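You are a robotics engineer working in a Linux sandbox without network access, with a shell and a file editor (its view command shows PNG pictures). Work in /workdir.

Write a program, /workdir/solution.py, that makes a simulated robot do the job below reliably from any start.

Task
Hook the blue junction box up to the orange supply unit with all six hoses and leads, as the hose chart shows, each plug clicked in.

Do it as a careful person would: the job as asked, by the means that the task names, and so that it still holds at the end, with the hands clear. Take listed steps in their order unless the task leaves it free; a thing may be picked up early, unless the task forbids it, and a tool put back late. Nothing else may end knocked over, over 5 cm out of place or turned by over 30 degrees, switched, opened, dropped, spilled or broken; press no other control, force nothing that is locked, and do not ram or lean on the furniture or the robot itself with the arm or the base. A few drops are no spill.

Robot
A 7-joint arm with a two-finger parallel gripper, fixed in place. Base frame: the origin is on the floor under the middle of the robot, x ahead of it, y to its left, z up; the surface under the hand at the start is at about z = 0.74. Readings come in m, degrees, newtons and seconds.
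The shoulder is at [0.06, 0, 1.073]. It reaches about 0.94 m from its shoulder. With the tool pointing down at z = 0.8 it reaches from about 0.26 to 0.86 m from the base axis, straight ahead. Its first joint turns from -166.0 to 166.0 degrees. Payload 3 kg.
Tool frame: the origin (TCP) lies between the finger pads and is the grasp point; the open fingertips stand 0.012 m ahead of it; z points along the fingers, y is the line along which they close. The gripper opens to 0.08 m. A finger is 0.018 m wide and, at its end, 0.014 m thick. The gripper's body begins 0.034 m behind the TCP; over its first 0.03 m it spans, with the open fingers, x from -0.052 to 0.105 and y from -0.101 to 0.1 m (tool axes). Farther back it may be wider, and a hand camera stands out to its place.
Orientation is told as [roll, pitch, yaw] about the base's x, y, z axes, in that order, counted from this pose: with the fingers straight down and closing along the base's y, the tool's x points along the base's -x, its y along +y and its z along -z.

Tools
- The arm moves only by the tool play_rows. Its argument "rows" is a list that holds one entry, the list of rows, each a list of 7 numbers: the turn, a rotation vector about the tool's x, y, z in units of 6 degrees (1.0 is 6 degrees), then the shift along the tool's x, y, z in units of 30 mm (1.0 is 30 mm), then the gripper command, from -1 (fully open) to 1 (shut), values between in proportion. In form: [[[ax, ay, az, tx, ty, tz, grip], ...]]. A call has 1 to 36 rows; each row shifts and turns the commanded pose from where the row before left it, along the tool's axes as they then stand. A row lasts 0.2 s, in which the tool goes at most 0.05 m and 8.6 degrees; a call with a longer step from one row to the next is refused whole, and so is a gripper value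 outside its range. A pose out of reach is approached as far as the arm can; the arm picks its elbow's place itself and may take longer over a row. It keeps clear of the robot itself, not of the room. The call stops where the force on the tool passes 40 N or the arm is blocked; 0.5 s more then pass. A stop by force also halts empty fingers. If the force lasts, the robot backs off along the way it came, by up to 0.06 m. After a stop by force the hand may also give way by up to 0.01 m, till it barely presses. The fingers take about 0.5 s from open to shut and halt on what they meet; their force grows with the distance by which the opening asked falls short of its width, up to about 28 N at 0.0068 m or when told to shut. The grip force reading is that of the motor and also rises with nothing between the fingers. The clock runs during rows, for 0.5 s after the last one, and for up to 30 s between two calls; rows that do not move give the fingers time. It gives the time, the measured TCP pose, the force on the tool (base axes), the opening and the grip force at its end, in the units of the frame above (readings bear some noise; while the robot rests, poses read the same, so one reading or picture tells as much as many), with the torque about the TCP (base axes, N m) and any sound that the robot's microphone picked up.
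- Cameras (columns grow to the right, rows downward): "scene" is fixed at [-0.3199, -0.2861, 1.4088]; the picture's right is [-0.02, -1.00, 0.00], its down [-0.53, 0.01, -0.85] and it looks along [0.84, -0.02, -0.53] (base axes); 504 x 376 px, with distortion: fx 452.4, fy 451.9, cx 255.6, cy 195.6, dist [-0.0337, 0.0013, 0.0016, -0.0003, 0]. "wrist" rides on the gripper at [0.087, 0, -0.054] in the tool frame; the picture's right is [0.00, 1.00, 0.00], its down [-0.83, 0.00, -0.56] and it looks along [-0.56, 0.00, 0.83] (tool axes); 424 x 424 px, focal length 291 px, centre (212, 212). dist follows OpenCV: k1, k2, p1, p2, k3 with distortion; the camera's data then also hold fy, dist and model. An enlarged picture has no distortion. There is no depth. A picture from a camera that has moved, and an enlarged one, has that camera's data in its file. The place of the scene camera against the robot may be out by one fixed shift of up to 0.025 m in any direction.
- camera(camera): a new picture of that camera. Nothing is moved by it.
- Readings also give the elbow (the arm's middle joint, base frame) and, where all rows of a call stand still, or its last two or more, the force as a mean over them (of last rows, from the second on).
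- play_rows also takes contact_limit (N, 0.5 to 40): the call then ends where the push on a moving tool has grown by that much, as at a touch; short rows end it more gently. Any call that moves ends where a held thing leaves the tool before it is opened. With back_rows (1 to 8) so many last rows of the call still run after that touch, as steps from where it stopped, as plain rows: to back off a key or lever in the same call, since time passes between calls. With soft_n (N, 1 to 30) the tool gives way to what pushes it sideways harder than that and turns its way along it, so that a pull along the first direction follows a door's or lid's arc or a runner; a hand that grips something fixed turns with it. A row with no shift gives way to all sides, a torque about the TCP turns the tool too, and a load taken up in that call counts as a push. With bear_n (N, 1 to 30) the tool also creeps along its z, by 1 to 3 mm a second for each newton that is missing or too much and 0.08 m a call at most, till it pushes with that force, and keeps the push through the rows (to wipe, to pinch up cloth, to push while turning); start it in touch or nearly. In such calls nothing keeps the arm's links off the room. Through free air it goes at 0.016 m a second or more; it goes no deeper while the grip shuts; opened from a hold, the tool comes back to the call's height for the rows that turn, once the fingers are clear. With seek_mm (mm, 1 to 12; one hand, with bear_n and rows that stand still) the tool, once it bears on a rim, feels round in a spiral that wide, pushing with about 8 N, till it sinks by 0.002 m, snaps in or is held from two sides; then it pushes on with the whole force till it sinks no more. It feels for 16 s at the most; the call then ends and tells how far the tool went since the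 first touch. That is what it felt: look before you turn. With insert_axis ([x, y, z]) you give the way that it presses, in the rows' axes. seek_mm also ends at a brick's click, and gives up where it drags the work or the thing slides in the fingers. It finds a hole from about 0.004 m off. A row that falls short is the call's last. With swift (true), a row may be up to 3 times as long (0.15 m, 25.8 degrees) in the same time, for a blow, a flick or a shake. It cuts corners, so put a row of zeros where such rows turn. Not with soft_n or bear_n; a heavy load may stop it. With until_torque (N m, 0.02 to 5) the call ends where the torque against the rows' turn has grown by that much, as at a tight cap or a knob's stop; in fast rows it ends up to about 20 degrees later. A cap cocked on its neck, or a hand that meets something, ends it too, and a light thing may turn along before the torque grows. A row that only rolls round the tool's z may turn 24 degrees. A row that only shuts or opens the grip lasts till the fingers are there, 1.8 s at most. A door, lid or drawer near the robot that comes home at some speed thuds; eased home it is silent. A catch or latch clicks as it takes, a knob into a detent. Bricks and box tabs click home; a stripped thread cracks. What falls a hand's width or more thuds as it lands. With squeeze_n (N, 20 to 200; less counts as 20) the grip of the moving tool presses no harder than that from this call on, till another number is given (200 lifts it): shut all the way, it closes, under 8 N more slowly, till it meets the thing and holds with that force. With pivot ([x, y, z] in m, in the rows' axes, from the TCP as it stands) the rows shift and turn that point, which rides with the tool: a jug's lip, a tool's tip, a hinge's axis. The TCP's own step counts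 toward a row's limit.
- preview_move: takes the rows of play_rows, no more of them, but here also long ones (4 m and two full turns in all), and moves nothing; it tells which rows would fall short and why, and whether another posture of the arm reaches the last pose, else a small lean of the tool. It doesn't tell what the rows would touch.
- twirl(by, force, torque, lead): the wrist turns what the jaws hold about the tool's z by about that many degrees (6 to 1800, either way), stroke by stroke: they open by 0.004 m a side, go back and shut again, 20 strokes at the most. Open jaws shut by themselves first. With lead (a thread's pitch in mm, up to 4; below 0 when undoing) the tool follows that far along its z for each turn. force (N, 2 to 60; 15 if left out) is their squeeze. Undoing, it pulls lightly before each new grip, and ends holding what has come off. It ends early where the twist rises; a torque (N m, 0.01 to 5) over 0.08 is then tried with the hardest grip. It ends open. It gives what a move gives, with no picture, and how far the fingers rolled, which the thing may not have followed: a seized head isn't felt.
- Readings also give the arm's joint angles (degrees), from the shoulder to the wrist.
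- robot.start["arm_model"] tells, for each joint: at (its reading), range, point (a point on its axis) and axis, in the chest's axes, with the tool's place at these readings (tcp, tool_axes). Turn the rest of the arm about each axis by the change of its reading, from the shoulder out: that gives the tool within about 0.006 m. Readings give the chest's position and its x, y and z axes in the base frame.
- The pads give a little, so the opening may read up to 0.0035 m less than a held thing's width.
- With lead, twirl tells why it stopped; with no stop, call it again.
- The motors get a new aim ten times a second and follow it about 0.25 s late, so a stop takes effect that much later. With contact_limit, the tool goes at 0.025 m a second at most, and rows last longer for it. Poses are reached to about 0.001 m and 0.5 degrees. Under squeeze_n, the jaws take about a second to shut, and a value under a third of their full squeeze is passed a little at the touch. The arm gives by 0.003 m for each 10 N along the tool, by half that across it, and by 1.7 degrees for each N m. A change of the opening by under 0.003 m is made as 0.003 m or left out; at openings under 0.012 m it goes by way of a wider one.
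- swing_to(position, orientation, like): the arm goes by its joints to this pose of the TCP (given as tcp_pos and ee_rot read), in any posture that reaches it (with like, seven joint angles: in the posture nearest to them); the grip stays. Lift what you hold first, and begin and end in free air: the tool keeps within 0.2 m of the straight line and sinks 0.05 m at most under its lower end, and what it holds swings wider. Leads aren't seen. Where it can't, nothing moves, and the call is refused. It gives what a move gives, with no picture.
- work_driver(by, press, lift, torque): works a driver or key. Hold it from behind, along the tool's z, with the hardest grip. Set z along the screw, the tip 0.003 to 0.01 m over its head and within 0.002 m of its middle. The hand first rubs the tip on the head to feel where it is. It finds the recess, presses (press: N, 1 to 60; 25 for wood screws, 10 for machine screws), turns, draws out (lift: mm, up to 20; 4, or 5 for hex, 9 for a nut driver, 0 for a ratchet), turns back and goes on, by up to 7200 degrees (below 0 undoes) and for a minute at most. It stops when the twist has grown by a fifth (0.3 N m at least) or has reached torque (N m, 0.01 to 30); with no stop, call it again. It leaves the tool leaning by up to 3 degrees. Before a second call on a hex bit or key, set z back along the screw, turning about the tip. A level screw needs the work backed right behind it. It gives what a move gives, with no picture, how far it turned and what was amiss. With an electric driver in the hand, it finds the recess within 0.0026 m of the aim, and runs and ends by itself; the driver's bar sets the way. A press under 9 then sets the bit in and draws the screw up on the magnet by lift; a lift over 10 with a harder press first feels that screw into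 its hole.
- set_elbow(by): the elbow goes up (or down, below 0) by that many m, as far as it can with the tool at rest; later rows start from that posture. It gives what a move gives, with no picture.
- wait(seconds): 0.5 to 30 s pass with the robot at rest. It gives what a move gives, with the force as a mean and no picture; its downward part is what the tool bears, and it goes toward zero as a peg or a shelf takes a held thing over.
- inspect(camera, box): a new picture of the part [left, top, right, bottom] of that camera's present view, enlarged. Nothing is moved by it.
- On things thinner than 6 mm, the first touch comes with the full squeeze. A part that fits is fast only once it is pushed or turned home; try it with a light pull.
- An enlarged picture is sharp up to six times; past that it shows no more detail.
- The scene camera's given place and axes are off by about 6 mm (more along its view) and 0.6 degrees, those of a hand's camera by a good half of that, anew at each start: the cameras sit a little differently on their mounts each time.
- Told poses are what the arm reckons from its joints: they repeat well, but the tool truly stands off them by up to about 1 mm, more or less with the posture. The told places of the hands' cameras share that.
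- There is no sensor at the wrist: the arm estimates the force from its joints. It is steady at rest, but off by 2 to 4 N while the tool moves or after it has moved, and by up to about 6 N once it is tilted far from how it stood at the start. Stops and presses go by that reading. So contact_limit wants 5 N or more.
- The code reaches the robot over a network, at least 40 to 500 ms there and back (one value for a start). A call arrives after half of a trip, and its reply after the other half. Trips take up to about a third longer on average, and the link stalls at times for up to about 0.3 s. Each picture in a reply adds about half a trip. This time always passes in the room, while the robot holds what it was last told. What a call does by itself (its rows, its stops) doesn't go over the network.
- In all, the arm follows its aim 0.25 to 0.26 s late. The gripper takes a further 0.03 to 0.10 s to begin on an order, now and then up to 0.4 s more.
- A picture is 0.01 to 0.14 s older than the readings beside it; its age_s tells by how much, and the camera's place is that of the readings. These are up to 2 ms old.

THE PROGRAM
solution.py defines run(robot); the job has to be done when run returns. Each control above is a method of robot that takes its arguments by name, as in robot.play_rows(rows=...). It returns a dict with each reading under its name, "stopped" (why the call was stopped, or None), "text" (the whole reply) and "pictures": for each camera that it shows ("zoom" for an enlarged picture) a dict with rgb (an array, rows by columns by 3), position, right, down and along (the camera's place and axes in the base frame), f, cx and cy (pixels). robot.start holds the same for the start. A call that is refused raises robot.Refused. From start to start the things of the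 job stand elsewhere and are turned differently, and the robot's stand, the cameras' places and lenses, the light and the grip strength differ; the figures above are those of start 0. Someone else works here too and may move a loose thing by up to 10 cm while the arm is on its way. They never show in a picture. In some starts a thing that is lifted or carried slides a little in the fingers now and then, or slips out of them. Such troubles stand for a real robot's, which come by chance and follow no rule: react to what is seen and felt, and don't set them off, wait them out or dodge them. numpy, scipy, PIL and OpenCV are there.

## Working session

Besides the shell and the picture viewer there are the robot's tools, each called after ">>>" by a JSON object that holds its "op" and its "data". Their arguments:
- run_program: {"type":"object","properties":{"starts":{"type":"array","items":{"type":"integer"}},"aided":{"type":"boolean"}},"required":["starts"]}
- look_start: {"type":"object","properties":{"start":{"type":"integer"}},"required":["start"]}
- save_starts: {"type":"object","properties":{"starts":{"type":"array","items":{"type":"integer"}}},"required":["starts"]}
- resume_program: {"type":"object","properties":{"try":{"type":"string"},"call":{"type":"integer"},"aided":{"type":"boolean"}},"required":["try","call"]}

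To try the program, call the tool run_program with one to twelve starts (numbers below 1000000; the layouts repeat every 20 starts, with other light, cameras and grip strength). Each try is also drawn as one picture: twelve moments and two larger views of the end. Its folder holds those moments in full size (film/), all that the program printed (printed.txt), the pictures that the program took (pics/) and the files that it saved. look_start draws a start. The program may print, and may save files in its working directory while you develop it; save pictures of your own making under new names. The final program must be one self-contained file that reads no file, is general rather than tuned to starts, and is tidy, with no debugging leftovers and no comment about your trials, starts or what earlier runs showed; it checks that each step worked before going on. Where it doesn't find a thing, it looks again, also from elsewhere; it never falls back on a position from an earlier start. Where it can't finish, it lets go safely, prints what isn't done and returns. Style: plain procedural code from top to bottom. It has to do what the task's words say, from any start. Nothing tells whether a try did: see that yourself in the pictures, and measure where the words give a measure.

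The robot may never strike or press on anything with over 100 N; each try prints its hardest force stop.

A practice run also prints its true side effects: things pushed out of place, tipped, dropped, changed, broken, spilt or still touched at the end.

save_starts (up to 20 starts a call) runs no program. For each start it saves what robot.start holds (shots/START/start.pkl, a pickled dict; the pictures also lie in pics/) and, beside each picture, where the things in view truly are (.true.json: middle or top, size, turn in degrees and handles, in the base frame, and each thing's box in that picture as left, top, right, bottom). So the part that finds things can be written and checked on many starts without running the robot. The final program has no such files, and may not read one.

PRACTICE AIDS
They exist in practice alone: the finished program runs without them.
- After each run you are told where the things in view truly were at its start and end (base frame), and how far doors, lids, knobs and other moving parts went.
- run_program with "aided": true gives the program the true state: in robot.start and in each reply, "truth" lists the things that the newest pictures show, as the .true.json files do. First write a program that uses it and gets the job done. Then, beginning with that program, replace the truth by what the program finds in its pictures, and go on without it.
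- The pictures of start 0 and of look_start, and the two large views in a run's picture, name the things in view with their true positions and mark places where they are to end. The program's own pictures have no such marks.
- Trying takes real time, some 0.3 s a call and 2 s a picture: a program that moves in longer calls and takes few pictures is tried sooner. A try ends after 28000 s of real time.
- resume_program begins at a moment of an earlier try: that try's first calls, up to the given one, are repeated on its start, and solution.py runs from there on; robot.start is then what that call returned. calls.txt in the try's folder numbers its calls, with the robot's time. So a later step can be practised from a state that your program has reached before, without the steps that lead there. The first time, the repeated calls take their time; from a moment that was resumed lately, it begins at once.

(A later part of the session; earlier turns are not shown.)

```bash
cd /workdir && sed -n 1060,1462p solution.py
```

```text
                + 0.1 * (plan_grasp(state, scene, plug) is None) + 0.1 * covered(state, scene, plug)
                + 0.2 * max(state["tries"][plug["end"]] - 2, 0))

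    plugs = [plug for plug in scene["plugs"] if plug["colour"] == colour]
    return plugs[::-1] if len(plugs) == 2 and cost(*plugs) > cost(*plugs[::-1]) else plugs


# ---------------------------------------------------------------- looking over the table

def open_ports(state, colour):
    return [name for name in BOXES if (name, colour) not in state["seated"]]


def settled(scene, colour, pose):
    """A plug that nothing holds up lies level on the table."""
    size = PLUGS[colour]
    line = plug_point(pose, np.arange(-size["pin"], size["end"] + 0.03, 0.004))
    height = plug_point(pose, 0.03)[2] - size["radius"]
    others = np.concatenate([scene["points"][other] for other in all_but(colour)])
    alone = not np.any(cdist(others[:, :2], line[:, :2]) < 0.006)
    if alone and height < 0.004 and abs(pose[4]) < 9 or height < 0.001:
        return np.array([pose[0], pose[1], size["radius"], pose[3], 0])
    return pose


def loose_plugs(state, views, colour, points):
    """The loose plugs of one hose. For one that doesn't show, the farthest point to which the hose can
    be followed stands in; `hidden` tells how much of the hose is then not seen."""
    names, fixed = open_ports(state, colour), fixed_map(state)
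    found = find_plugs(views, colour, points)
    poses = [pose for match, pose in found if match > 0.62 and fixed[cells(pose)] < 0.1][:len(names)]
    points[points[:, 2] < 0.007, 2] = PLUGS[colour]["hose"]
    plugs = [dict(pose=pose, hose=trace_hose(points, colour, pose), hidden=0) for pose in poses]
    poses += [port_pose(state, name, colour) for name in BOXES if name not in names]
    if len(poses) == 1:
        hose = trace_hose(points, colour, poses[0])[::-1]
        if len(hose) > 20:
            pose = np.append(hose[0, :2], [PLUGS[colour]["radius"], yaw_of(hose[0] - hose[3]), 0])
            plugs.append(dict(pose=pose, hose=hose, hidden=0.64 - 0.01 * len(hose)))
    plugs.sort(key=lambda plug: -plug["pose"][1] * (plug["hidden"] < 0.15))
    return [dict(plug, colour=colour, end=(names[k if len(plugs) == len(names) else int(plug["pose"][1] < 0)], colour))
            for k, plug in enumerate(plugs)]


def read_table(state, views):
    """The hoses and the loose plugs that the views show."""
    clouds = {colour: hose_points(state, views, colour) for colour in COLOURS}
    plugs = [plug for colour in COLOURS for plug in loose_plugs(state, views, colour, clouds[colour])]
    known = [(plug["colour"], plug["pose"]) for plug in plugs if not plug["hidden"]]
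    for colour, pose in known + [(colour, port_pose(state, name, colour)) for name, colour in state["seated"]]:
        size = PLUGS[colour]
        line = plug_point(pose, np.arange(-size["pin"], size["end"] - 0.004, CELL))
        for other in {colour, "black", "white", "yellow"}:
            apart = cdist(clouds[other][:, :3] * [1, 1, 0.3], line * [1, 1, 0.3]).min(1)
            clouds[other] = clouds[other][apart > size["radius"] + 0.001]
    scene = dict(points=clouds, plugs=plugs)
    for plug in plugs:
        plug["pose"] = settled(scene, plug["colour"], plug["pose"])
    return scene


def survey(state):
    """Looks over the table, and again from farther out to the sides if a plug doesn't show."""
    rise(state)
    set_grip(state, 0.08)
    views = []
    for columns in ((0.27, 0.0, -0.27), (0.46, -0.46)):
        views += [with_classes(state, picture) for picture in survey_pictures(state, columns)]
        scene = read_table(state, views)
        if sum(not plug["hidden"] for plug in scene["plugs"]) + len(state["seated"]) == len(ENDS):
            break
    return scene


def enlarged_view(state, target):
    """An enlarged view of a place from where the hand camera is."""
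    view = dict(as_view(state, state["sample"], state["mount"]), **hand_camera(state, *tool_pose(state)))
    middle = np.clip(project(view, target), 52, len(view["rgb"]) - 52).round().astype(int)
    reply = state["robot"].inspect(camera="wrist", box=np.append(middle - 52, middle + 52).tolist())
    return as_view(state, reply["pictures"]["zoom"], state["mount"])


def plug_depths(state, name):
    """For each plug that was put into this box: how far it stands out from its seat. A small offset that all
    share is the camera's. A plug that doesn't show clearly counts as standing out a little, at the least."""
    ports = {colour: port_pose(state, name, colour) for colour in COLOURS if (name, colour) in state["seated"]}
    if not ports:
        return {}
    rise(state)
    set_grip(state, 0.08)
    views, middle = {colour: [] for colour in ports}, np.append(state["boxes"][name][:2], PORT_HEIGHT)
    for offset in ([-0.08, 0.06, 0.28], [-0.16, -0.06, 0.28]):
        travel(state, look_pose(state, middle + offset, middle - [0.03, 0, 0]))
        for colour, port in ports.items():
            views[colour].append(sharpened(enlarged_view(state, plug_point(port, 0.02)), port, 0.0005))
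    outs = np.arange(-0.005, 0.015, 0.00025)
    matches = np.array([[edge_match(views[colour], colour, np.append(plug_point(port, out), port[3:])) for out in outs]
                        for colour, port in ports.items()])
    depths = outs[matches.argmax(1)]
    depths -= np.clip(np.median(depths), -0.004, 0.0015)
    return dict(zip(ports, np.maximum(depths, 0.001 * (matches.max(1) < 0.22))))


def look_closely(state, plug):
    """Measures a plug's pose in enlarged views from three sides. False if it doesn't show clearly where it was."""
    target = plug_point(plug["pose"], 0.02)
    above = np.array([min(target[0], -0.06), target[1], 0.335])
    eyes = [above - [0, 0.17 * np.sign(above[1]), 0], above + [0.15 if above[0] < -0.21 else -0.16, 0, 0], above]
    views = []
    for eye in eyes:
        travel(state, look_pose(state, eye, target))
        views.append(enlarged_view(state, target))
    pose, match = refine_plug(views, plug["colour"], plug["pose"])
    if match < 0.4 or np.linalg.norm(plug_point(pose, 0.02) - target) > 0.01:
        return False
    height = plug_point(pose, 0.025)[2] - PLUGS[plug["colour"]]["radius"] + 0.0006
    plug["pose"] = pose - [0, 0, height * (height < 0.002), 0, 0]
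    return True


# ---------------------------------------------------------------- handling

def shifted(pose, x=0.0, y=0.0, z=0.0):
    return pose[0] + [x, y, z], pose[1]


def facing(axes):
    """The level direction in which the fingers lean."""
    return unit(np.cross(axes[:, 1], UP))


def rise(state):
    p, axes = tool_pose(state)
    if p[2] < TRAVEL_HEIGHT - 0.01:
        move(state, (np.array([p[0] - 0.015 * (p[0] > -0.13), p[1], TRAVEL_HEIGHT]), axes))


def carry(state, goal, reach, height, **options):
    """Lifts what the hand holds, which juts out by `reach`, and takes it to above the goal,
    drawing back from the boxes and their plugs as far as need be."""
    start, fixed = tool_pose(state), grown(fixed_map(state), 0.008)
    lifted, above = [shifted(pose, z=max(height - pose[0][2], 0)) for pose in (start, goal)]
    path = poses_between(state, start, lifted, 0.03) + poses_between(state, lifted, above, 0.02)
    for k, (p, axes) in enumerate(path):
        held = p + np.outer(np.linspace(0, reach, 8), facing(axes)) - min(0.025, p[2] - 0.001) * UP
        points = np.concatenate([placed(np.concatenate(hand_points(0.02)), p, axes), held])
        backs = np.arange(0, 0.2, 0.004)
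        clear = overlap(fixed, points - np.outer(backs, [1, 0, 0])[:, None]) < 0.002
        path[k] = shifted((p, axes), x=-backs[clear.argmax()])
    return move(state, *path, **options)


def lower(state, pose):
    """Lowers the hand gently onto a pose and returns how far above it the hand came to rest."""
    if move(state, shifted(pose, z=0.022), step=0.025, rest=1):
        move(state, pose, step=0.004, contact_limit=8)
    return tool_pose(state)[0][2] - pose[0][2]


def reach_down(state, pose, opening):
    """Brings the opened hand down onto a pose from above and returns how far above it the hand came to rest."""
    for _ in range(2):
        rise(state)
        if not travel(state, shifted(pose, x=-0.004, z=max(TRAVEL_HEIGHT - pose[0][2], 0.03))):
            break
        set_grip(state, opening)
        if move(state, shifted(pose, x=-0.004, z=0.06)):
            lower(state, pose)
        if not fell_short(state):
            return tool_pose(state)[0][2] - pose[0][2]
        withdraw(state)
        unwind(state)
    return np.inf


def withdraw(state):
    """Draws the fingers up from among the hoses. If one hangs on them, the hand gives way to it and tries again."""
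    for opening in (0.08, 0.02, 0.08):
        p, axes = tool_pose(state)
        back = p - 0.03 * axes[:, 2]
        high = np.append(back[:2], max(back[2], TRAVEL_HEIGHT))
        move(state, (back, axes), (high, axes), step=0.02, contact_limit=7)
        if not state["reply"]["stopped"]:
            return
        pull = unit(state["reply"]["contact_force"] @ state["frame"] * [1, 1, 0] - 0.1 * facing(axes))
        p, axes = tool_pose(state)
        move(state, shifted((p, axes), *0.03 * pull[:2], -min(0.04, p[2] / 2)), step=0.01, contact_limit=12)
        set_grip(state, opening)


def let_go(state):
    set_grip(state, min(state["reply"]["finger_gap"] + 0.014, 0.08))
    withdraw(state)


def ease_off(state):
    """Draws back until the hand no longer presses on the panel."""
    push = -(state["reply"]["contact_force"] @ state["frame"])[0]
    if push > 6:
        move(state, shifted(tool_pose(state), x=-0.0003 * push))


def seat(state, pose):
    """Pushes the held plug into its port, where the tool would be at `pose`. True if it clicked home."""
    def short():
        return (pose[0] - tool_pose(state)[0]) @ inward

    inward = facing(pose[1])
    state["heard"] = ""
    move(state, (pose[0] + 0.004 * inward, pose[1]), step=0.002, contact_limit=8)
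    for again in (False, True):
        if "snap" not in state["heard"] and (again or short() > LATCH_REACH):
            play(state, still_rows(state, 10), bear_n=26, seek_mm=7, insert_axis=(pose[1].T @ inward).tolist())
        if "snap" not in state["heard"] and short() < LATCH_REACH:
            move(state, (tool_pose(state)[0] + (short() + 0.010) * inward, pose[1]), step=0.0012, contact_limit=26)
    ease_off(state)
    return "snap" in state["heard"]


def leave_port(state):
    set_grip(state, state["reply"]["finger_gap"] + 0.014)
    p, axes = tool_pose(state)
    move(state, (p - 0.04 * axes[:, 2], axes), step=0.02)
    rise(state)


def press_home(state, name, colour, out):
    """Feels for a plug that stands `out` of its port and pushes it all the way in. False if it isn't there."""
    pose, radius = holding(colour, port_pose(state, name, colour), 0), PLUGS[colour]["radius"]
    found = reach_down(state, shifted(pose, x=-out), 2 * radius + 0.012) < 0.004 and set_grip(state, 0) > radius
    if found:
        move(state, shifted(pose, x=0.012), step=0.0012, contact_limit=30)
        ease_off(state)
        if tool_pose(state)[0][0] < pose[0][0] - 0.004:
            seat(state, pose)
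    leave_port(state)
    return found


def connect(state, plug, opening, floor):
    """Takes a plug by its body and clicks it into its port."""
    colour, size = plug["colour"], PLUGS[plug["colour"]]
    tilt, hold = plug_grip(colour, plug["pose"])
    grasp = holding(colour, plug["pose"], floor)
    tips = grasp[0][2] - tip_depth(tilt + plug["pose"][4]) + reach_down(state, grasp, opening)
    if tips > plug_point(plug["pose"], hold)[2] - 0.0003:
        withdraw(state)
        return False
    offset = turn("zy", [-plug["pose"][3], plug["pose"][4]]) @ (tool_pose(state)[0] - plug["pose"][:3])
    gap = set_grip(state, 0)
    if abs(gap - 2 * size["radius"] + 0.002) > 0.003:
        let_go(state)
        return False
    port = port_pose(state, *plug["end"])
    for roll in (0, 5, -5, 10, -10, 15, -15):
        rolled = turn("xz", [roll, port[3]])
        pose = port[:3] + rolled @ (offset * [1, 0, 1]), rolled @ hand_axes(0, tilt)
        if stretch(state, *pose) < 0.70:
            break
    before = shifted(pose, x=-size["pin"] - 0.010)
    if (carry(state, before, hold + size["pin"], CARRY_HEIGHT) and move(state, before, step=0.015, rest=1)
            and move(state, before, rest=1) and state["reply"]["finger_gap"] > size["radius"] and seat(state, pose)):
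        state["seated"].add(plug["end"])
        state["stuck"] = False
        leave_port(state)
        return True
    if state["reply"]["finger_gap"] > 0.003:
        print(f"A {colour} plug did not go in and is laid back.")
        move(state, shifted(tool_pose(state), x=-0.025), step=0.01)
        carry(state, grasp, hold + size["pin"], CARRY_HEIGHT)
        lower(state, grasp)
    else:
        print(f"A {colour} plug slipped out of the fingers.")
    let_go(state)
    return False


def shift_hose(state, plug, pinch, goal):
    """Pinches a hose and lays it down at the goal, or back where it was if it doesn't follow freely."""
    start, size = (pinch["p"], hand_axes(pinch["yaw"], pinch["tilt"])), PLUGS[plug["colour"]]
    if reach_down(state, start, pinch["opening"]) > 0.0035:
        return withdraw(state)
    gap = set_grip(state, 0)
    if 0.002 < gap < 2 * size["hose"] + 0.002:
        reach = (0.01 * pinch["step"] + size["pin"]) * np.cos(np.radians(pinch["flip"])) * (pinch["step"] <= 12)
        height = PINCH_HEIGHT if pinch["step"] <= 10 or state["seated"] else 0.06
        if not carry(state, goal, reach, height, contact_limit=10) and state["reply"]["finger_gap"] > 0.002:
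            goal = start
            carry(state, goal, reach, height, contact_limit=20)
        if state["reply"]["finger_gap"] > 0.002:
            lower(state, goal)
        else:
            print(f"The {plug['colour']} hose slipped out of the fingers.")
    let_go(state)


def rake(state, pose):
    """Draws a hose away from the panel with one finger."""
    if reach_down(state, pose, 0.08) < 0.025:
        move(state, shifted(tool_pose(state), x=-rake_stroke(state)), step=0.004, contact_limit=12)
        move(state, shifted(tool_pose(state), x=0.005))
    withdraw(state)


def clear_one(state, scene, plugs, arcs, handicap):
    """Moves the one of these plugs that is easiest to move towards a better place. False if no way is seen."""
    plans = [(plan_clearing(state, scene, plug, arcs), plug) for plug in plugs]
    plans = [(plan[0] + handicap(plug), plug, *plan[1:]) for plan, plug in plans if plan]
    if plans:
        plug, pinch, goal = min(plans, key=lambda plan: plan[0])[1:]
        state["tries"][plug["end"]] += 1
        state["balked"].discard(plug["end"])
        if pinch:
            shift_hose(state, plug, pinch, goal)
        else:
            rake(state, goal)
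    return bool(plans)


# ---------------------------------------------------------------- the job

def make_way(state, scene, colour):
    """Moves a plug that would be shut in once this hose hangs, or might be pushed off the table.
    False if there is none to move."""
    def in_danger(plug):
        return (cramped(state, TIGHT if plug["colour"] == colour else arcs, plug["pose"], 0.022) > 0
                or not on_table(plug["hose"][:6], 0.021).all())

    def handicap(plug):
        return (covered(state, scene, plug) + 3 * plug["hose"][4, 0] + 0.3 * (plug["colour"] == colour)
                + 0.3 * state["tries"][plug["end"]])

    arcs = TIGHT + [colour] + hanging(state)
    plugs = [plug for plug in scene["plugs"] if state["tries"][plug["end"]] < 4 and in_danger(plug)]
    return any(plug["colour"] != colour for plug in plugs) and clear_one(state, scene, plugs, arcs, handicap)


def take_step(state, scene):
    """Connects a plug, or moves one so that a plug can be connected. False if there is no way to do either."""
    for colour in order_of_hoses(state, scene):
        if make_way(state, scene, colour):
            return True
        for plug in order_of_ends(state, scene, colour):
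            if plug["end"] not in state["balked"] and plan_grasp(state, scene, plug):
                if not look_closely(state, plug):
                    state["tries"][plug["end"]] += 1
                    if state["tries"][plug["end"]] % 2 == 0:
                        state["balked"].add(plug["end"])
                    return True
                grasp = plan_grasp(state, scene, plug)
                if grasp:
                    if not connect(state, plug, *grasp):
                        state["balked"].add(plug["end"])
                    return True
            if clear_one(state, scene, [plug], hanging(state), lambda plug: 0):
                return True
    return False


def check_ports(state):
    """Looks at the plugs that were put in and presses home any that stands out.
    One that is gone, or still stands out after two presses, counts as not connected."""
    state["popped"] = False
    for name in BOXES:
        for leeway, may_press in ((0.0009, True), (0.0015, True), (0.003, False)):
            amiss = {colour: out for colour, out in plug_depths(state, name).items() if out > leeway}
            for colour, out in amiss.items():
                print(f"The {colour} plug at the {name} box does not look fully home.")
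                if not (may_press and press_home(state, name, colour, out)):
                    state["seated"].remove((name, colour))
            if not amiss:
                break


def connect_all(state):
    """Looks and takes one step, over and over, until all plugs are in or no way is left."""
    idle = 0
    for _ in range(MAX_STEPS):
        scene = survey(state)
        idle = 0 if take_step(state, scene) else idle + 1
        if idle:
            state["stuck"] = True
            state["balked"].clear()
            state["tries"].update(ENDS)
        if idle or state["popped"] or len(state["seated"]) == len(ENDS):
            check_ports(state)
        if idle > 3 or len(state["seated"]) == len(ENDS):
            return


def run(robot):
    state = new_state(robot)
    try:
        if find_boxes(state):
            connect_all(state)
        else:
            print("The two boxes were not found.")
    except robot.Refused as refusal:
        print("The robot refused a move:", refusal)
        let_go(state)
    unwind(state)
    missing = [f"{colour} plug at the {name} box" for name, colour in ENDS if (name, colour) not in state["seated"]]
    print("Not connected: " + ", ".join(missing) if missing else "All six hoses are connected at both ends.")
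```

View /workdir/v/m.png

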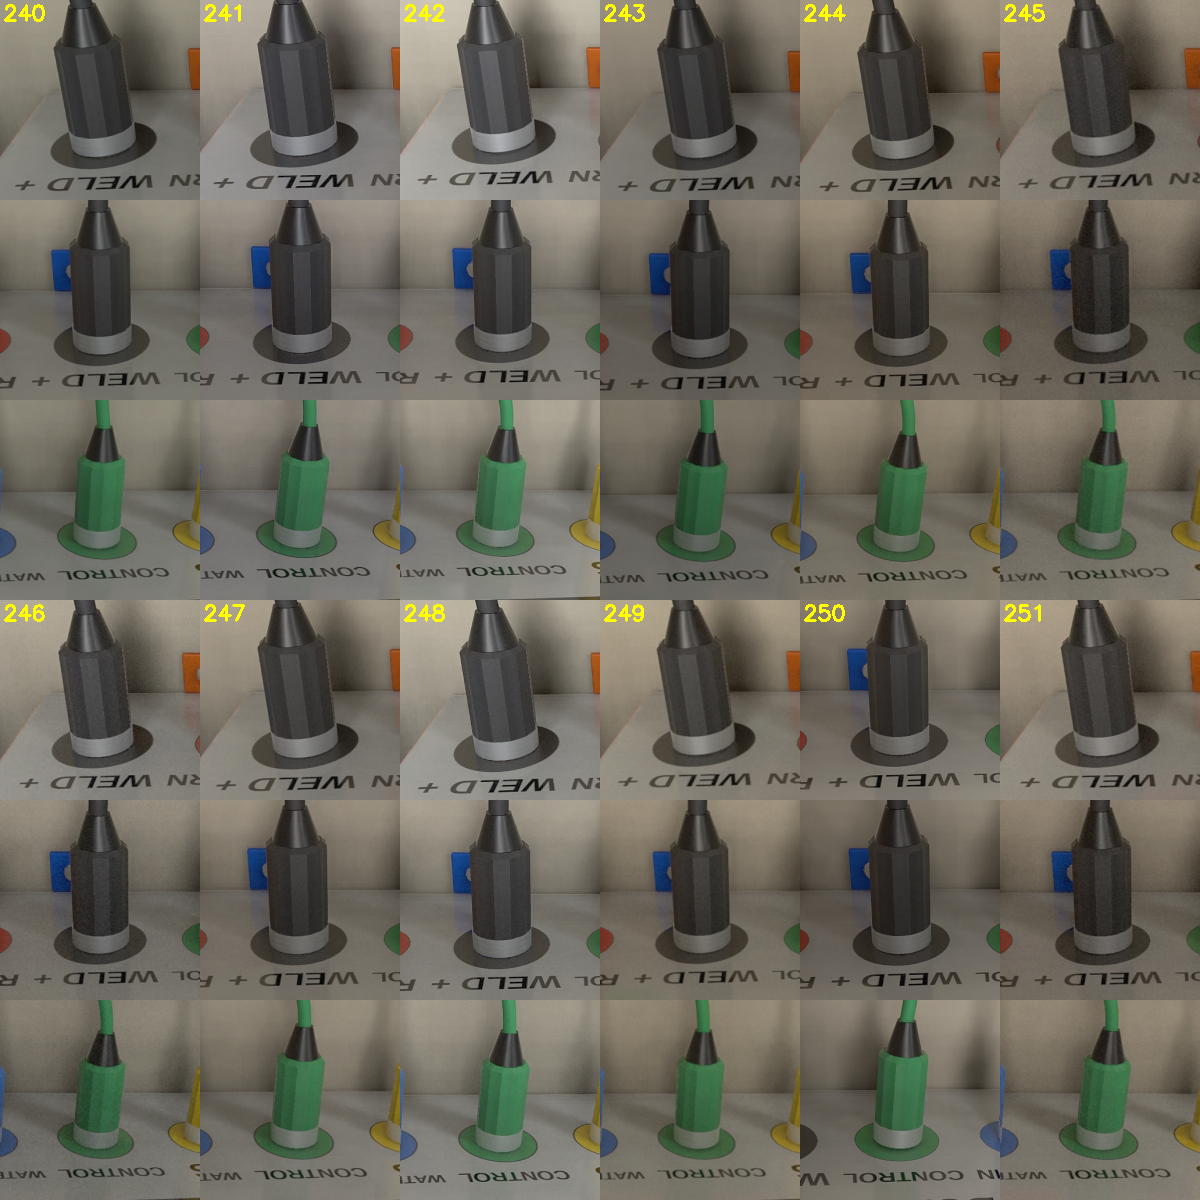

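View /workdir/runs/031_start250/film.png

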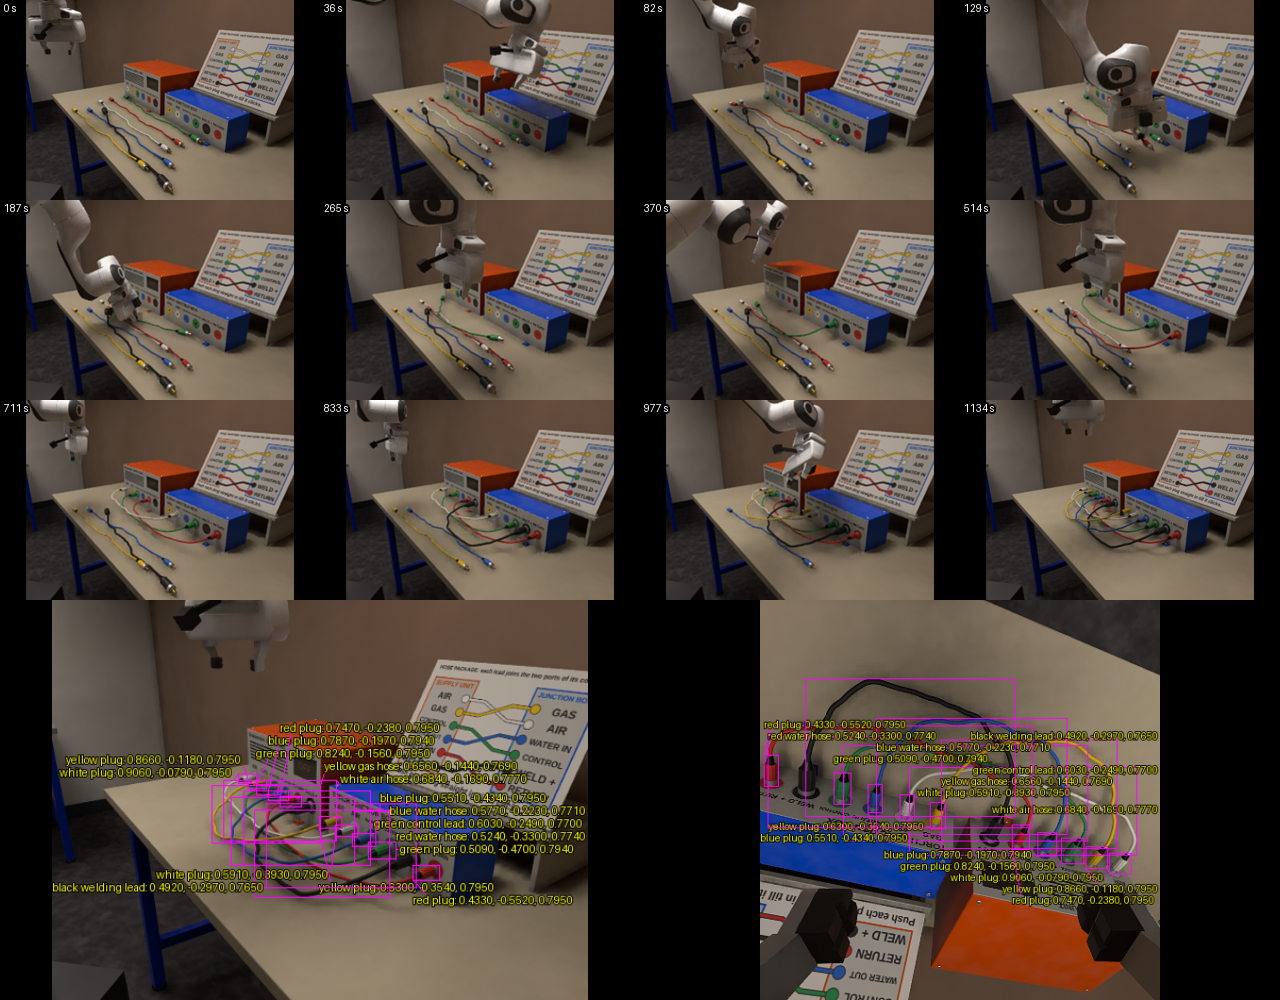

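```bash
cd /workdir && cat > e250.py <<'E'
import sys,glob,re,cv2,numpy as np
r=sys.argv[1]; n=int(sys.argv[2])
z=sorted(glob.glob(r+'/pics/*_zoom.png'),key=lambda p:int(re.search(r'/(\d+)_zoom',p)[1]))[-n:]
ims=[cv2.resize(cv2.imread(p)[40:-40,40:-40],(200,200),interpolation=cv2.INTER_AREA) for p in z]
ims=[np.clip(255*(i/255.)**0.65,0,255).astype(np.uint8) for i in ims]
cv2.imwrite('v/m2.png',np.vstack([np.hstack(ims[i:i+6]) for i in range(0,len(ims),6)]))
E
python3 e250.py runs/031_start250 36; grep -n -i "stop\|force" runs/031_start250/calls.txt | head; cat runs/031_start250/printed.txt
```

```text
The green plug at the junction box does not look fully home.
All six hoses are connected at both ends.
```

View /workdir/v/m2.png

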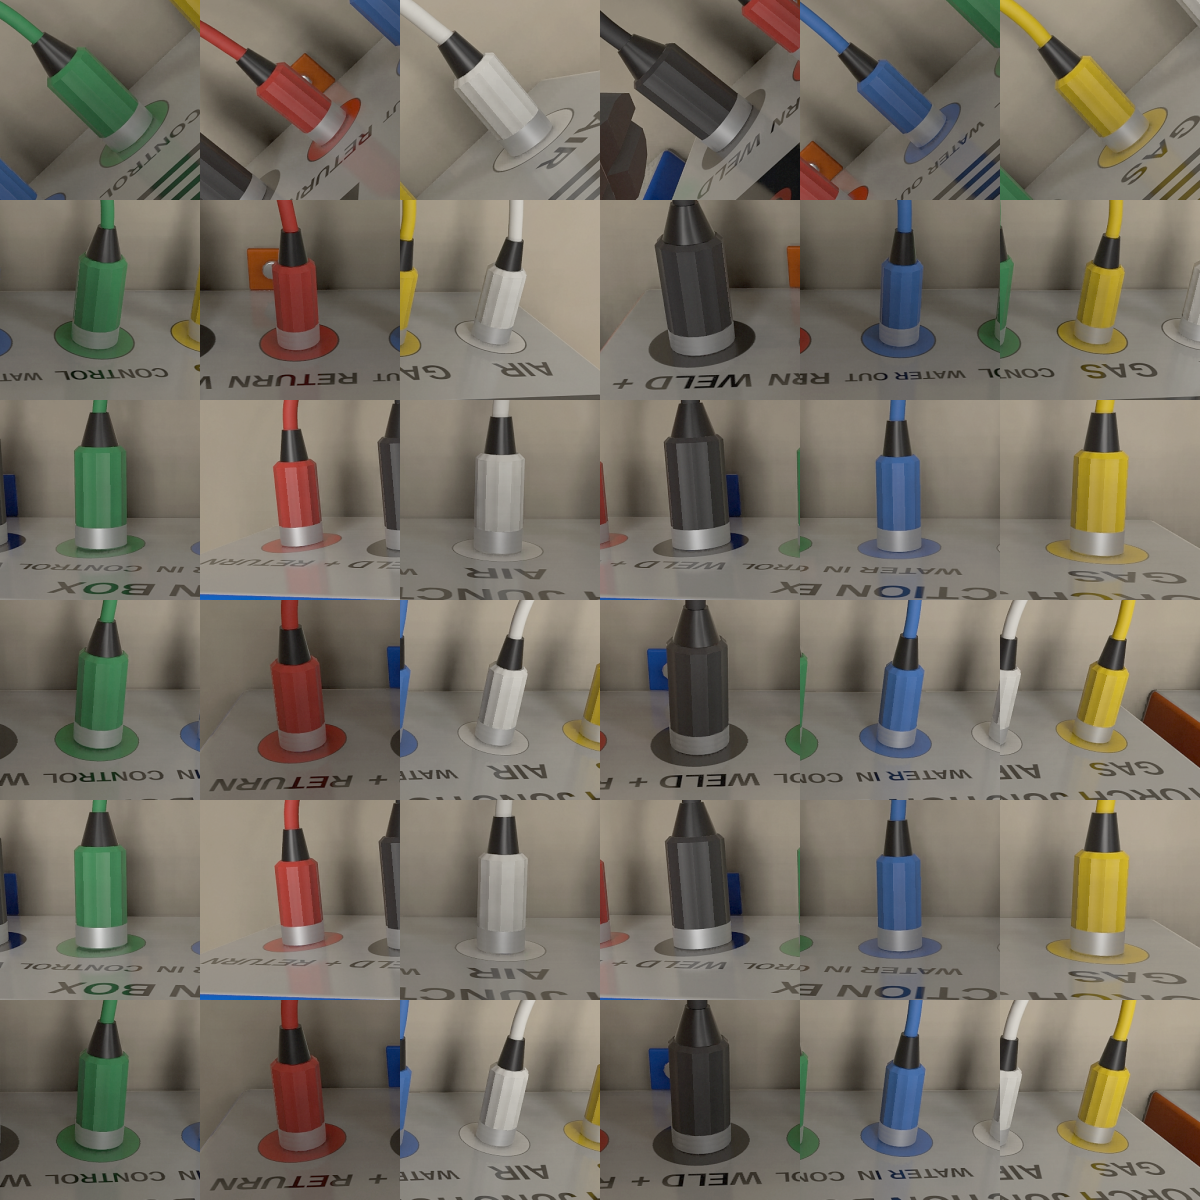

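>>> {"op": "run_program", "data": {"starts": [252,253,254,255,256,257,258,259], "aided": false}}

```text
start 252: the program ran to its end; ended at 1532 s after 811 calls; force stops 0; side effects: none; picture: runs/032_start252/film.png
truly, at the start (base frame, m): white air hose middle [0.571, 0.214, 0.744]; white plug middle [0.567, 0.505, 0.748], turned 1.0 degrees; white plug middle [0.576, -0.077, 0.748], turned 1.0 degrees; yellow gas hose middle [0.434, 0.246, 0.744]; yellow plug middle [0.433, 0.537, 0.748], turned 0.0 degrees; yellow plug middle [0.434, -0.045, 0.748], turned 0.0 degrees; green control lead middle [0.67, 0.093, 0.744]; green plug middle [0.681, 0.385, 0.75], turned -2.0 degrees; green plug middle [0.658, -0.199, 0.75], turned -2.0 degrees; blue water hose middle [0.468, 0.15, 0.744]; blue plug middle [0.469, 0.442, 0.748], turned 0.0 degrees; blue plug middle [0.469, -0.141, 0.748], turned 0.0 degrees; red water hose middle [0.533, 0.03, 0.744]; red plug middle [0.531, 0.322, 0.748], turned 0.0 degrees; red plug middle [0.523, -0.261, 0.748], turned -3.0 degrees; black welding lead middle [0.515, 0.15, 0.745]
truly, at the end (base frame, m): white air hose middle [0.603, 0.264, 0.777]; white plug middle [0.696, 0.485, 0.795], turned 91.0 degrees; white plug middle [0.696, 0.04, 0.795], turned 89.0 degrees; yellow gas hose middle [0.565, 0.26, 0.772]; yellow plug middle [0.696, 0.429, 0.795], turned -89.0 degrees; yellow plug middle [0.696, 0.095, 0.795], turned 91.0 degrees; green control lead middle [0.604, 0.15, 0.774]; green plug middle [0.692, 0.372, 0.795], turned 93.0 degrees; green plug middle [0.693, -0.072, 0.795], turned 88.0 degrees; blue water hose middle [0.565, 0.151, 0.773]; blue plug middle [0.696, 0.317, 0.795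], turned -89.0 degrees; blue plug middle [0.696, -0.017, 0.795], turned 92.0 degrees; red water hose middle [0.602, 0.039, 0.777]; red plug middle [0.696, 0.261, 0.795], turned -89.0 degrees; red plug middle [0.696, -0.184, 0.795], turned 90.0 degrees; black welding lead middle [0.558, 0.037, 0.768]
A green plug slipped out of the fingers.
All six hoses are connected at both ends.

start 253: the program ran to its end; ended at 1114 s after 637 calls; force stops 0; side effects: none; picture: runs/032_start253/film.png
truly, at the start (base frame, m): white air hose middle [0.355, 0.444, 0.744]; white plug middle [0.16, 0.66, 0.748], turned 38.0 degrees; white plug middle [0.557, 0.234, 0.748], turned 43.0 degrees; yellow gas hose middle [0.326, 0.283, 0.744]; yellow plug middle [0.128, 0.496, 0.748], turned 43.0 degrees; yellow plug middle [0.524, 0.07, 0.748], turned 43.0 degrees; green control lead middle [0.477, 0.48, 0.744]; green plug middle [0.287, 0.703, 0.75], turned 36.0 degrees; green plug middle [0.67, 0.263, 0.75], turned 41.0 degrees; blue water hose middle [0.305, 0.392, 0.744]; blue plug middle [0.107, 0.607, 0.748], turned 43.0 degrees; blue plug middle [0.503, 0.179, 0.748], turned 43.0 degrees; red water hose middle [0.416, 0.458, 0.744]; red plug middle [0.214, 0.668, 0.748], turned 43.0 degrees; red plug middle [0.618, 0.248, 0.748], turned 44.0 degrees; black welding lead middle [0.303, 0.521, 0.747]
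truly, at the end (base frame, m): white air hose middle [0.31, 0.54, 0.782]; white plug middle [0.22, 0.764, 0.795], turned -43.0 degrees; white plug middle [0.535, 0.449, 0.795], turned 135.0 degrees; yellow gas hose middle [0.284, 0.515, 0.773]; yellow plug middle [0.259, 0.725, 0.795], turned -44.0 degrees; yellow plug middle [0.496, 0.489, 0.795], turned 135.0 degrees; green control lead middle [0.391, 0.459, 0.773]; green plug middle [0.297, 0.683, 0.795], turned -43.0 degrees; green plug middle [0.612, 0.368, 0.795], turned 136.0 degrees; blue water hose middle [0.364, 0.436, 0.774]; blue plug middle [0.339, 0.646, 0.795], turned -45.0 degrees; blue plug middle [0.575, 0.41, 0.795], turned 136.0 degrees; red water hose middle [0.468, 0.383, 0.777]; red plug middle [0.379, 0.606, 0.795], turned -43.0 degrees; red plug middle [0.694, 0.291, 0.795], turned 135.0 degrees; black welding lead middle [0.438, 0.35, 0.769]
All six hoses are connected at both ends.

start 254: the program ran to its end; ended at 1360 s after 710 calls; force stops 1, the hardest at 40 N; side effects: none; picture: runs/032_start254/film.png
truly, at the start (base frame, m): white air hose middle [0.563, 0.2, 0.744]; white plug middle [0.563, 0.491, 0.748], turned 0.0 degrees; white plug middle [0.563, -0.091, 0.748], turned 0.0 degrees; yellow gas hose middle [0.421, 0.093, 0.744]; yellow plug middle [0.408, 0.383, 0.748], turned 2.0 degrees; yellow plug middle [0.433, -0.198, 0.748], turned 2.0 degrees; green control lead middle [0.664, 0.186, 0.744]; green plug middle [0.661, 0.479, 0.75], turned 0.0 degrees; green plug middle [0.666, -0.105, 0.75], turned 0.0 degrees; blue water hose middle [0.468, 0.2, 0.744]; blue plug middle [0.469, 0.492, 0.748], turned 0.0 degrees; blue plug middle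 [0.469, -0.091, 0.748], turned 0.0 degrees; red water hose middle [0.612, 0.144, 0.744]; red plug middle [0.604, 0.436, 0.748], turned 2.0 degrees; red plug middle [0.619, -0.147, 0.748], turned 2.0 degrees; black welding lead middle [0.515, 0.2, 0.745]
truly, at the end (base frame, m): white air hose middle [0.602, 0.314, 0.777]; white plug middle [0.696, 0.535, 0.795], turned -88.0 degrees; white plug middle [0.696, 0.09, 0.795], turned 90.0 degrees; yellow gas hose middle [0.565, 0.31, 0.771]; yellow plug middle [0.696, 0.479, 0.795], turned -89.0 degrees; yellow plug middle [0.696, 0.145, 0.795], turned 90.0 degrees; green control lead middle [0.599, 0.201, 0.768]; green plug middle [0.692, 0.423, 0.794], turned -84.0 degrees; green plug middle [0.693, -0.022, 0.795], turned 89.0 degrees; blue water hose middle [0.565, 0.199, 0.773]; blue plug middle [0.696, 0.367, 0.795], turned -88.0 degrees; blue plug middle [0.696, 0.033, 0.795], turned 90.0 degrees; red water hose middle [0.602, 0.088, 0.776]; red plug middle [0.696, 0.311, 0.795], turned -89.0 degrees; red plug middle [0.696, -0.134, 0.795], turned 90.0 degrees; black welding lead middle [0.559, 0.088, 0.769]
The red hose slipped out of the fingers.
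The green plug at the supply box does not look fully home.
All six hoses are connected at both ends.

start 255: the program ran to its end; ended at 1255 s after 616 calls; force stops 0; side effects: none; picture: runs/032_start255/film.png
truly, at the start (base frame, m): white air hose middle [0.513, 0.099, 0.744]; white plug middle [0.524, 0.39, 0.748], turned -2.0 degrees; white plug middle [0.501, -0.192, 0.748], turned -2.0 degrees; yellow gas hose middle [0.37, 0.142, 0.744]; yellow plug middle [0.37, 0.433, 0.748], turned -1.0 degrees; yellow plug middle [0.373, -0.149, 0.748], turned 0.0 degrees; green control lead middle [0.614, 0.082, 0.744]; green plug middle [0.618, 0.374, 0.75], turned -3.0 degrees; green plug middle [0.607, -0.209, 0.75], turned -4.0 degrees; blue water hose middle [0.407, 0.185, 0.746]; blue plug middle [0.437, 0.465, 0.748], turned -19.0 degrees; blue plug middle [0.507, -0.073, 0.761], turned 43.0 degrees; red water hose middle [0.581, 0.011, 0.745]; red plug middle [0.645, 0.295, 0.749], turned -7.0 degrees; red plug middle [0.527, -0.275, 0.748], turned -7.0 degrees; black welding lead middle [0.5, -0.045, 0.747]
truly, at the end (base frame, m): white air hose middle [0.552, 0.214, 0.776]; white plug middle [0.646, 0.434, 0.795], turned -88.0 degrees; white plug middle [0.646, -0.011, 0.795], turned 90.0 degrees; yellow gas hose middle [0.516, 0.213, 0.769]; yellow plug middle [0.646, 0.379, 0.795], turned -89.0 degrees; yellow plug middle [0.646, 0.045, 0.795], turned 91.0 degrees; green control lead middle [0.552, 0.1, 0.768]; green plug middle [0.643, 0.323, 0.795], turned -90.0 degrees; green plug middle [0.643, -0.123, 0.795], turned -91.0 degrees; blue water hose middle [0.521, 0.087, 0.772]; blue plug middle [0.646, 0.267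, 0.794], turned -87.0 degrees; blue plug middle [0.646, -0.067, 0.795], turned 91.0 degrees; red water hose middle [0.552, -0.011, 0.772]; red plug middle [0.646, 0.21, 0.795], turned -89.0 degrees; red plug middle [0.646, -0.234, 0.795], turned 90.0 degrees; black welding lead middle [0.515, -0.008, 0.766]
All six hoses are connected at both ends.

start 256: the program ran to its end; ended at 1652 s after 842 calls; force stops 0; side effects: none; picture: runs/032_start256/film.png
truly, at the start (base frame, m): white air hose middle [0.611, 0.149, 0.744]; white plug middle [0.609, 0.44, 0.748], turned 0.0 degrees; white plug middle [0.614, -0.142, 0.748], turned 0.0 degrees; yellow gas hose middle [0.488, 0.049, 0.744]; yellow plug middle [0.482, 0.34, 0.748], turned 1.0 degrees; yellow plug middle [0.495, -0.242, 0.748], turned 1.0 degrees; green control lead middle [0.706, -0.007, 0.744]; green plug middle [0.721, 0.285, 0.75], turned -3.0 degrees; green plug middle [0.688, -0.298, 0.75], turned -3.0 degrees; blue water hose middle [0.527, 0.149, 0.744]; blue plug middle [0.518, 0.44, 0.748], turned 2.0 degrees; blue plug middle [0.534, -0.143, 0.748], turned 1.0 degrees; red water hose middle [0.68, 0.136, 0.744]; red plug middle [0.7, 0.427, 0.748], turned -4.0 degrees; red plug middle [0.658, -0.155, 0.748], turned -4.0 degrees; black welding lead middle [0.562, -0.004, 0.745]
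truly, at the end (base frame, m): white air hose middle [0.653, 0.213, 0.775]; white plug middle [0.746, 0.435, 0.795], turned -87.0 degrees; white plug middle [0.746, -0.01, 0.795], turned 90.0 degrees; yellow gas hose middle [0.615, 0.218, 0.769]; yellow plug middle [0.745, 0.379, 0.795], turned -88.0 degrees; yellow plug middle [0.746, 0.046, 0.795], turned 89.0 degrees; green control lead middle [0.653, 0.101, 0.775]; green plug middle [0.743, 0.323, 0.795], turned 93.0 degrees; green plug middle [0.743, -0.122, 0.794], turned -86.0 degrees; blue water hose middle [0.615, 0.097, 0.773]; blue plug middle [0.746, 0.267, 0.795], turned -92.0 degrees; blue plug middle [0.746, -0.067, 0.795], turned 91.0 degrees; red water hose middle [0.653, -0.011, 0.771]; red plug middle [0.746, 0.211, 0.795], turned -89.0 degrees; red plug middle [0.746, -0.234, 0.795], turned -92.0 degrees; black welding lead middle [0.607, -0.013, 0.766]
A blue plug slipped out of the fingers.
The green plug at the junction box does not look fully home.
All six hoses are connected at both ends.

start 257: the program ran to its end; ended at 1488 s after 793 calls; force stops 1, the hardest at 40 N; side effects: none; picture: runs/032_start257/film.png
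truly, at the start (base frame, m): white air hose middle [0.613, 0.1, 0.744]; white plug middle [0.613, 0.391, 0.748], turned 0.0 degrees; white plug middle [0.613, -0.191, 0.748], turned 0.0 degrees; yellow gas hose middle [0.467, 0.069, 0.744]; yellow plug middle [0.459, 0.36, 0.748], turned 1.0 degrees; yellow plug middle [0.474, -0.222, 0.748], turned 1.0 degrees; green control lead middle [0.715, 0.132, 0.744]; green plug middle [0.716, 0.424, 0.75], turned 0.0 degrees; green plug middle [0.714, -0.16, 0.75], turned 0.0 degrees; blue water hose middle [0.518, 0.092, 0.744]; blue plug middle [0.518, 0.383, 0.748], turned 0.0 degrees; blue plug middle [0.519, -0.2, 0.748], turned 0.0 degrees; red water hose middle [0.668, 0.054, 0.744]; red plug middle [0.669, 0.346, 0.748], turned 0.0 degrees; red plug middle [0.665, -0.237, 0.748], turned 0.0 degrees; black welding lead middle [0.565, 0.1, 0.745]
truly, at the end (base frame, m): white air hose middle [0.654, 0.213, 0.772]; white plug middle [0.746, 0.434, 0.794], turned -85.0 degrees; white plug middle [0.746, -0.011, 0.795], turned 90.0 degrees; yellow gas hose middle [0.615, 0.211, 0.769]; yellow plug middle [0.746, 0.379, 0.795], turned -88.0 degrees; yellow plug middle [0.746, 0.045, 0.795], turned 90.0 degrees; green control lead middle [0.652, 0.1, 0.773]; green plug middle [0.743, 0.323, 0.795], turned -89.0 degrees; green plug middle [0.743, -0.123, 0.795], turned -91.0 degrees; blue water hose middle [0.615, 0.101, 0.774]; blue plug middle [0.746, 0.267, 0.795], turned -89.0 degrees; blue plug middle [0.746, -0.067, 0.795], turned 90.0 degrees; red water hose middle [0.652, -0.01, 0.774]; red plug middle [0.746, 0.211, 0.795], turned -89.0 degrees; red plug middle [0.746, -0.234, 0.795], turned 90.0 degrees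; black welding lead middle [0.608, -0.013, 0.767]
A red plug slipped out of the fingers.
All six hoses are connected at both ends.

start 258: the program ran to its end; ended at 1882 s after 906 calls; force stops 0; side effects: hk yellow a on the floor; hk yellow b on the floor; picture: runs/032_start258/film.png
truly, at the start (base frame, m): white air hose middle [0.349, 0.533, 0.748]; white plug middle [0.192, 0.777, 0.748], turned 31.0 degrees; white plug middle [0.501, 0.288, 0.749], turned 17.0 degrees; yellow gas hose middle [0.243, 0.333, 0.744]; yellow plug middle [0.031, 0.532, 0.748], turned 47.0 degrees; yellow plug middle [0.455, 0.133, 0.748], turned 47.0 degrees; green control lead middle [0.481, 0.48, 0.744]; green plug middle [0.288, 0.699, 0.75], turned 36.0 degrees; green plug middle [0.69, 0.278, 0.75], turned 47.0 degrees; blue water hose middle [0.296, 0.367, 0.744]; blue plug middle [0.09, 0.573, 0.748], turned 45.0 degrees; blue plug middle [0.502, 0.161, 0.748], turned 45.0 degrees; red water hose middle [0.449, 0.404, 0.748]; red plug middle [0.232, 0.598, 0.748], turned 48.0 degrees; red plug middle [0.662, 0.207, 0.748], turned -133.0 degrees; black welding lead middle [0.329, 0.4, 0.745]
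truly, at the end (base frame, m): white air hose middle [0.313, 0.539, 0.777]; white plug middle [0.22, 0.764, 0.795], turned -45.0 degrees; white plug middle [0.534, 0.449, 0.795], turned -47.0 degrees; yellow gas hose middle [0.03, 0.53, 0.004]; yellow plug middle [0.107, 0.28, 0.008], turned -165.0 degrees; yellow plug middle [-0.115, 0.549, 0.009], turned -20.0 degrees; green control lead middle [0.389, 0.46, 0.769]; green plug middle [0.297, 0.683, 0.794], turned -40.0 degrees; green plug middle [0.612, 0.368, 0.795], turned -47.0 degrees; blue water hose middle [0.366, 0.434, 0.774]; blue plug middle [0.339, 0.646, 0.795], turned -44.0 degrees; blue plug middle [0.575, 0.41, 0.795], turned 135.0 degrees; red water hose middle [0.471, 0.384, 0.78]; red plug middle [0.379, 0.606, 0.795], turned 136.0 degrees; red plug middle [0.694, 0.291, 0.795], turned 134.0 degrees; black welding lead middle [0.438, 0.35, 0.769]
Not connected: yellow plug at the supply box, yellow plug at the junction box

start 259: the program ran to its end; ended at 1299 s after 671 calls; force stops 0; side effects: none; picture: runs/032_start259/film.png
truly, at the start (base frame, m): white air hose middle [0.563, 0.2, 0.744]; white plug middle [0.563, 0.491, 0.748], turned 0.0 degrees; white plug middle [0.563, -0.091, 0.748], turned 0.0 degrees; yellow gas hose middle [0.423, 0.163, 0.744]; yellow plug middle [0.44, 0.454, 0.748], turned -3.0 degrees; yellow plug middle [0.406, -0.127, 0.748], turned -3.0 degrees; green control lead middle [0.669, 0.155, 0.744]; green plug middle [0.681, 0.447, 0.75], turned -2.0 degrees; green plug middle [0.656, -0.137, 0.75], turned -2.0 degrees; blue water hose middle [0.469, 0.246, 0.744]; blue plug middle [0.471, 0.538, 0.748], turned 0.0 degrees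; blue plug middle [0.469, -0.045, 0.748], turned 0.0 degrees; red water hose middle [0.618, 0.251, 0.744]; red plug middle [0.63, 0.542, 0.748], turned -2.0 degrees; red plug middle [0.606, -0.041, 0.748], turned -2.0 degrees; black welding lead middle [0.515, 0.2, 0.745]
truly, at the end (base frame, m): white air hose middle [0.602, 0.315, 0.777]; white plug middle [0.696, 0.535, 0.795], turned -89.0 degrees; white plug middle [0.696, 0.09, 0.795], turned 89.0 degrees; yellow gas hose middle [0.565, 0.311, 0.771]; yellow plug middle [0.696, 0.479, 0.795], turned -89.0 degrees; yellow plug middle [0.696, 0.145, 0.795], turned 90.0 degrees; green control lead middle [0.6, 0.197, 0.77]; green plug middle [0.692, 0.422, 0.794], turned -82.0 degrees; green plug middle [0.693, -0.023, 0.795], turned 90.0 degrees; blue water hose middle [0.565, 0.2, 0.773]; blue plug middle [0.696, 0.367, 0.795], turned -89.0 degrees; blue plug middle [0.696, 0.033, 0.795], turned 90.0 degrees; red water hose middle [0.602, 0.089, 0.776]; red plug middle [0.696, 0.311, 0.795], turned -89.0 degrees; red plug middle [0.696, -0.134, 0.795], turned 89.0 degrees; black welding lead middle [0.557, 0.087, 0.768]
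All six hoses are connected at both ends.
```

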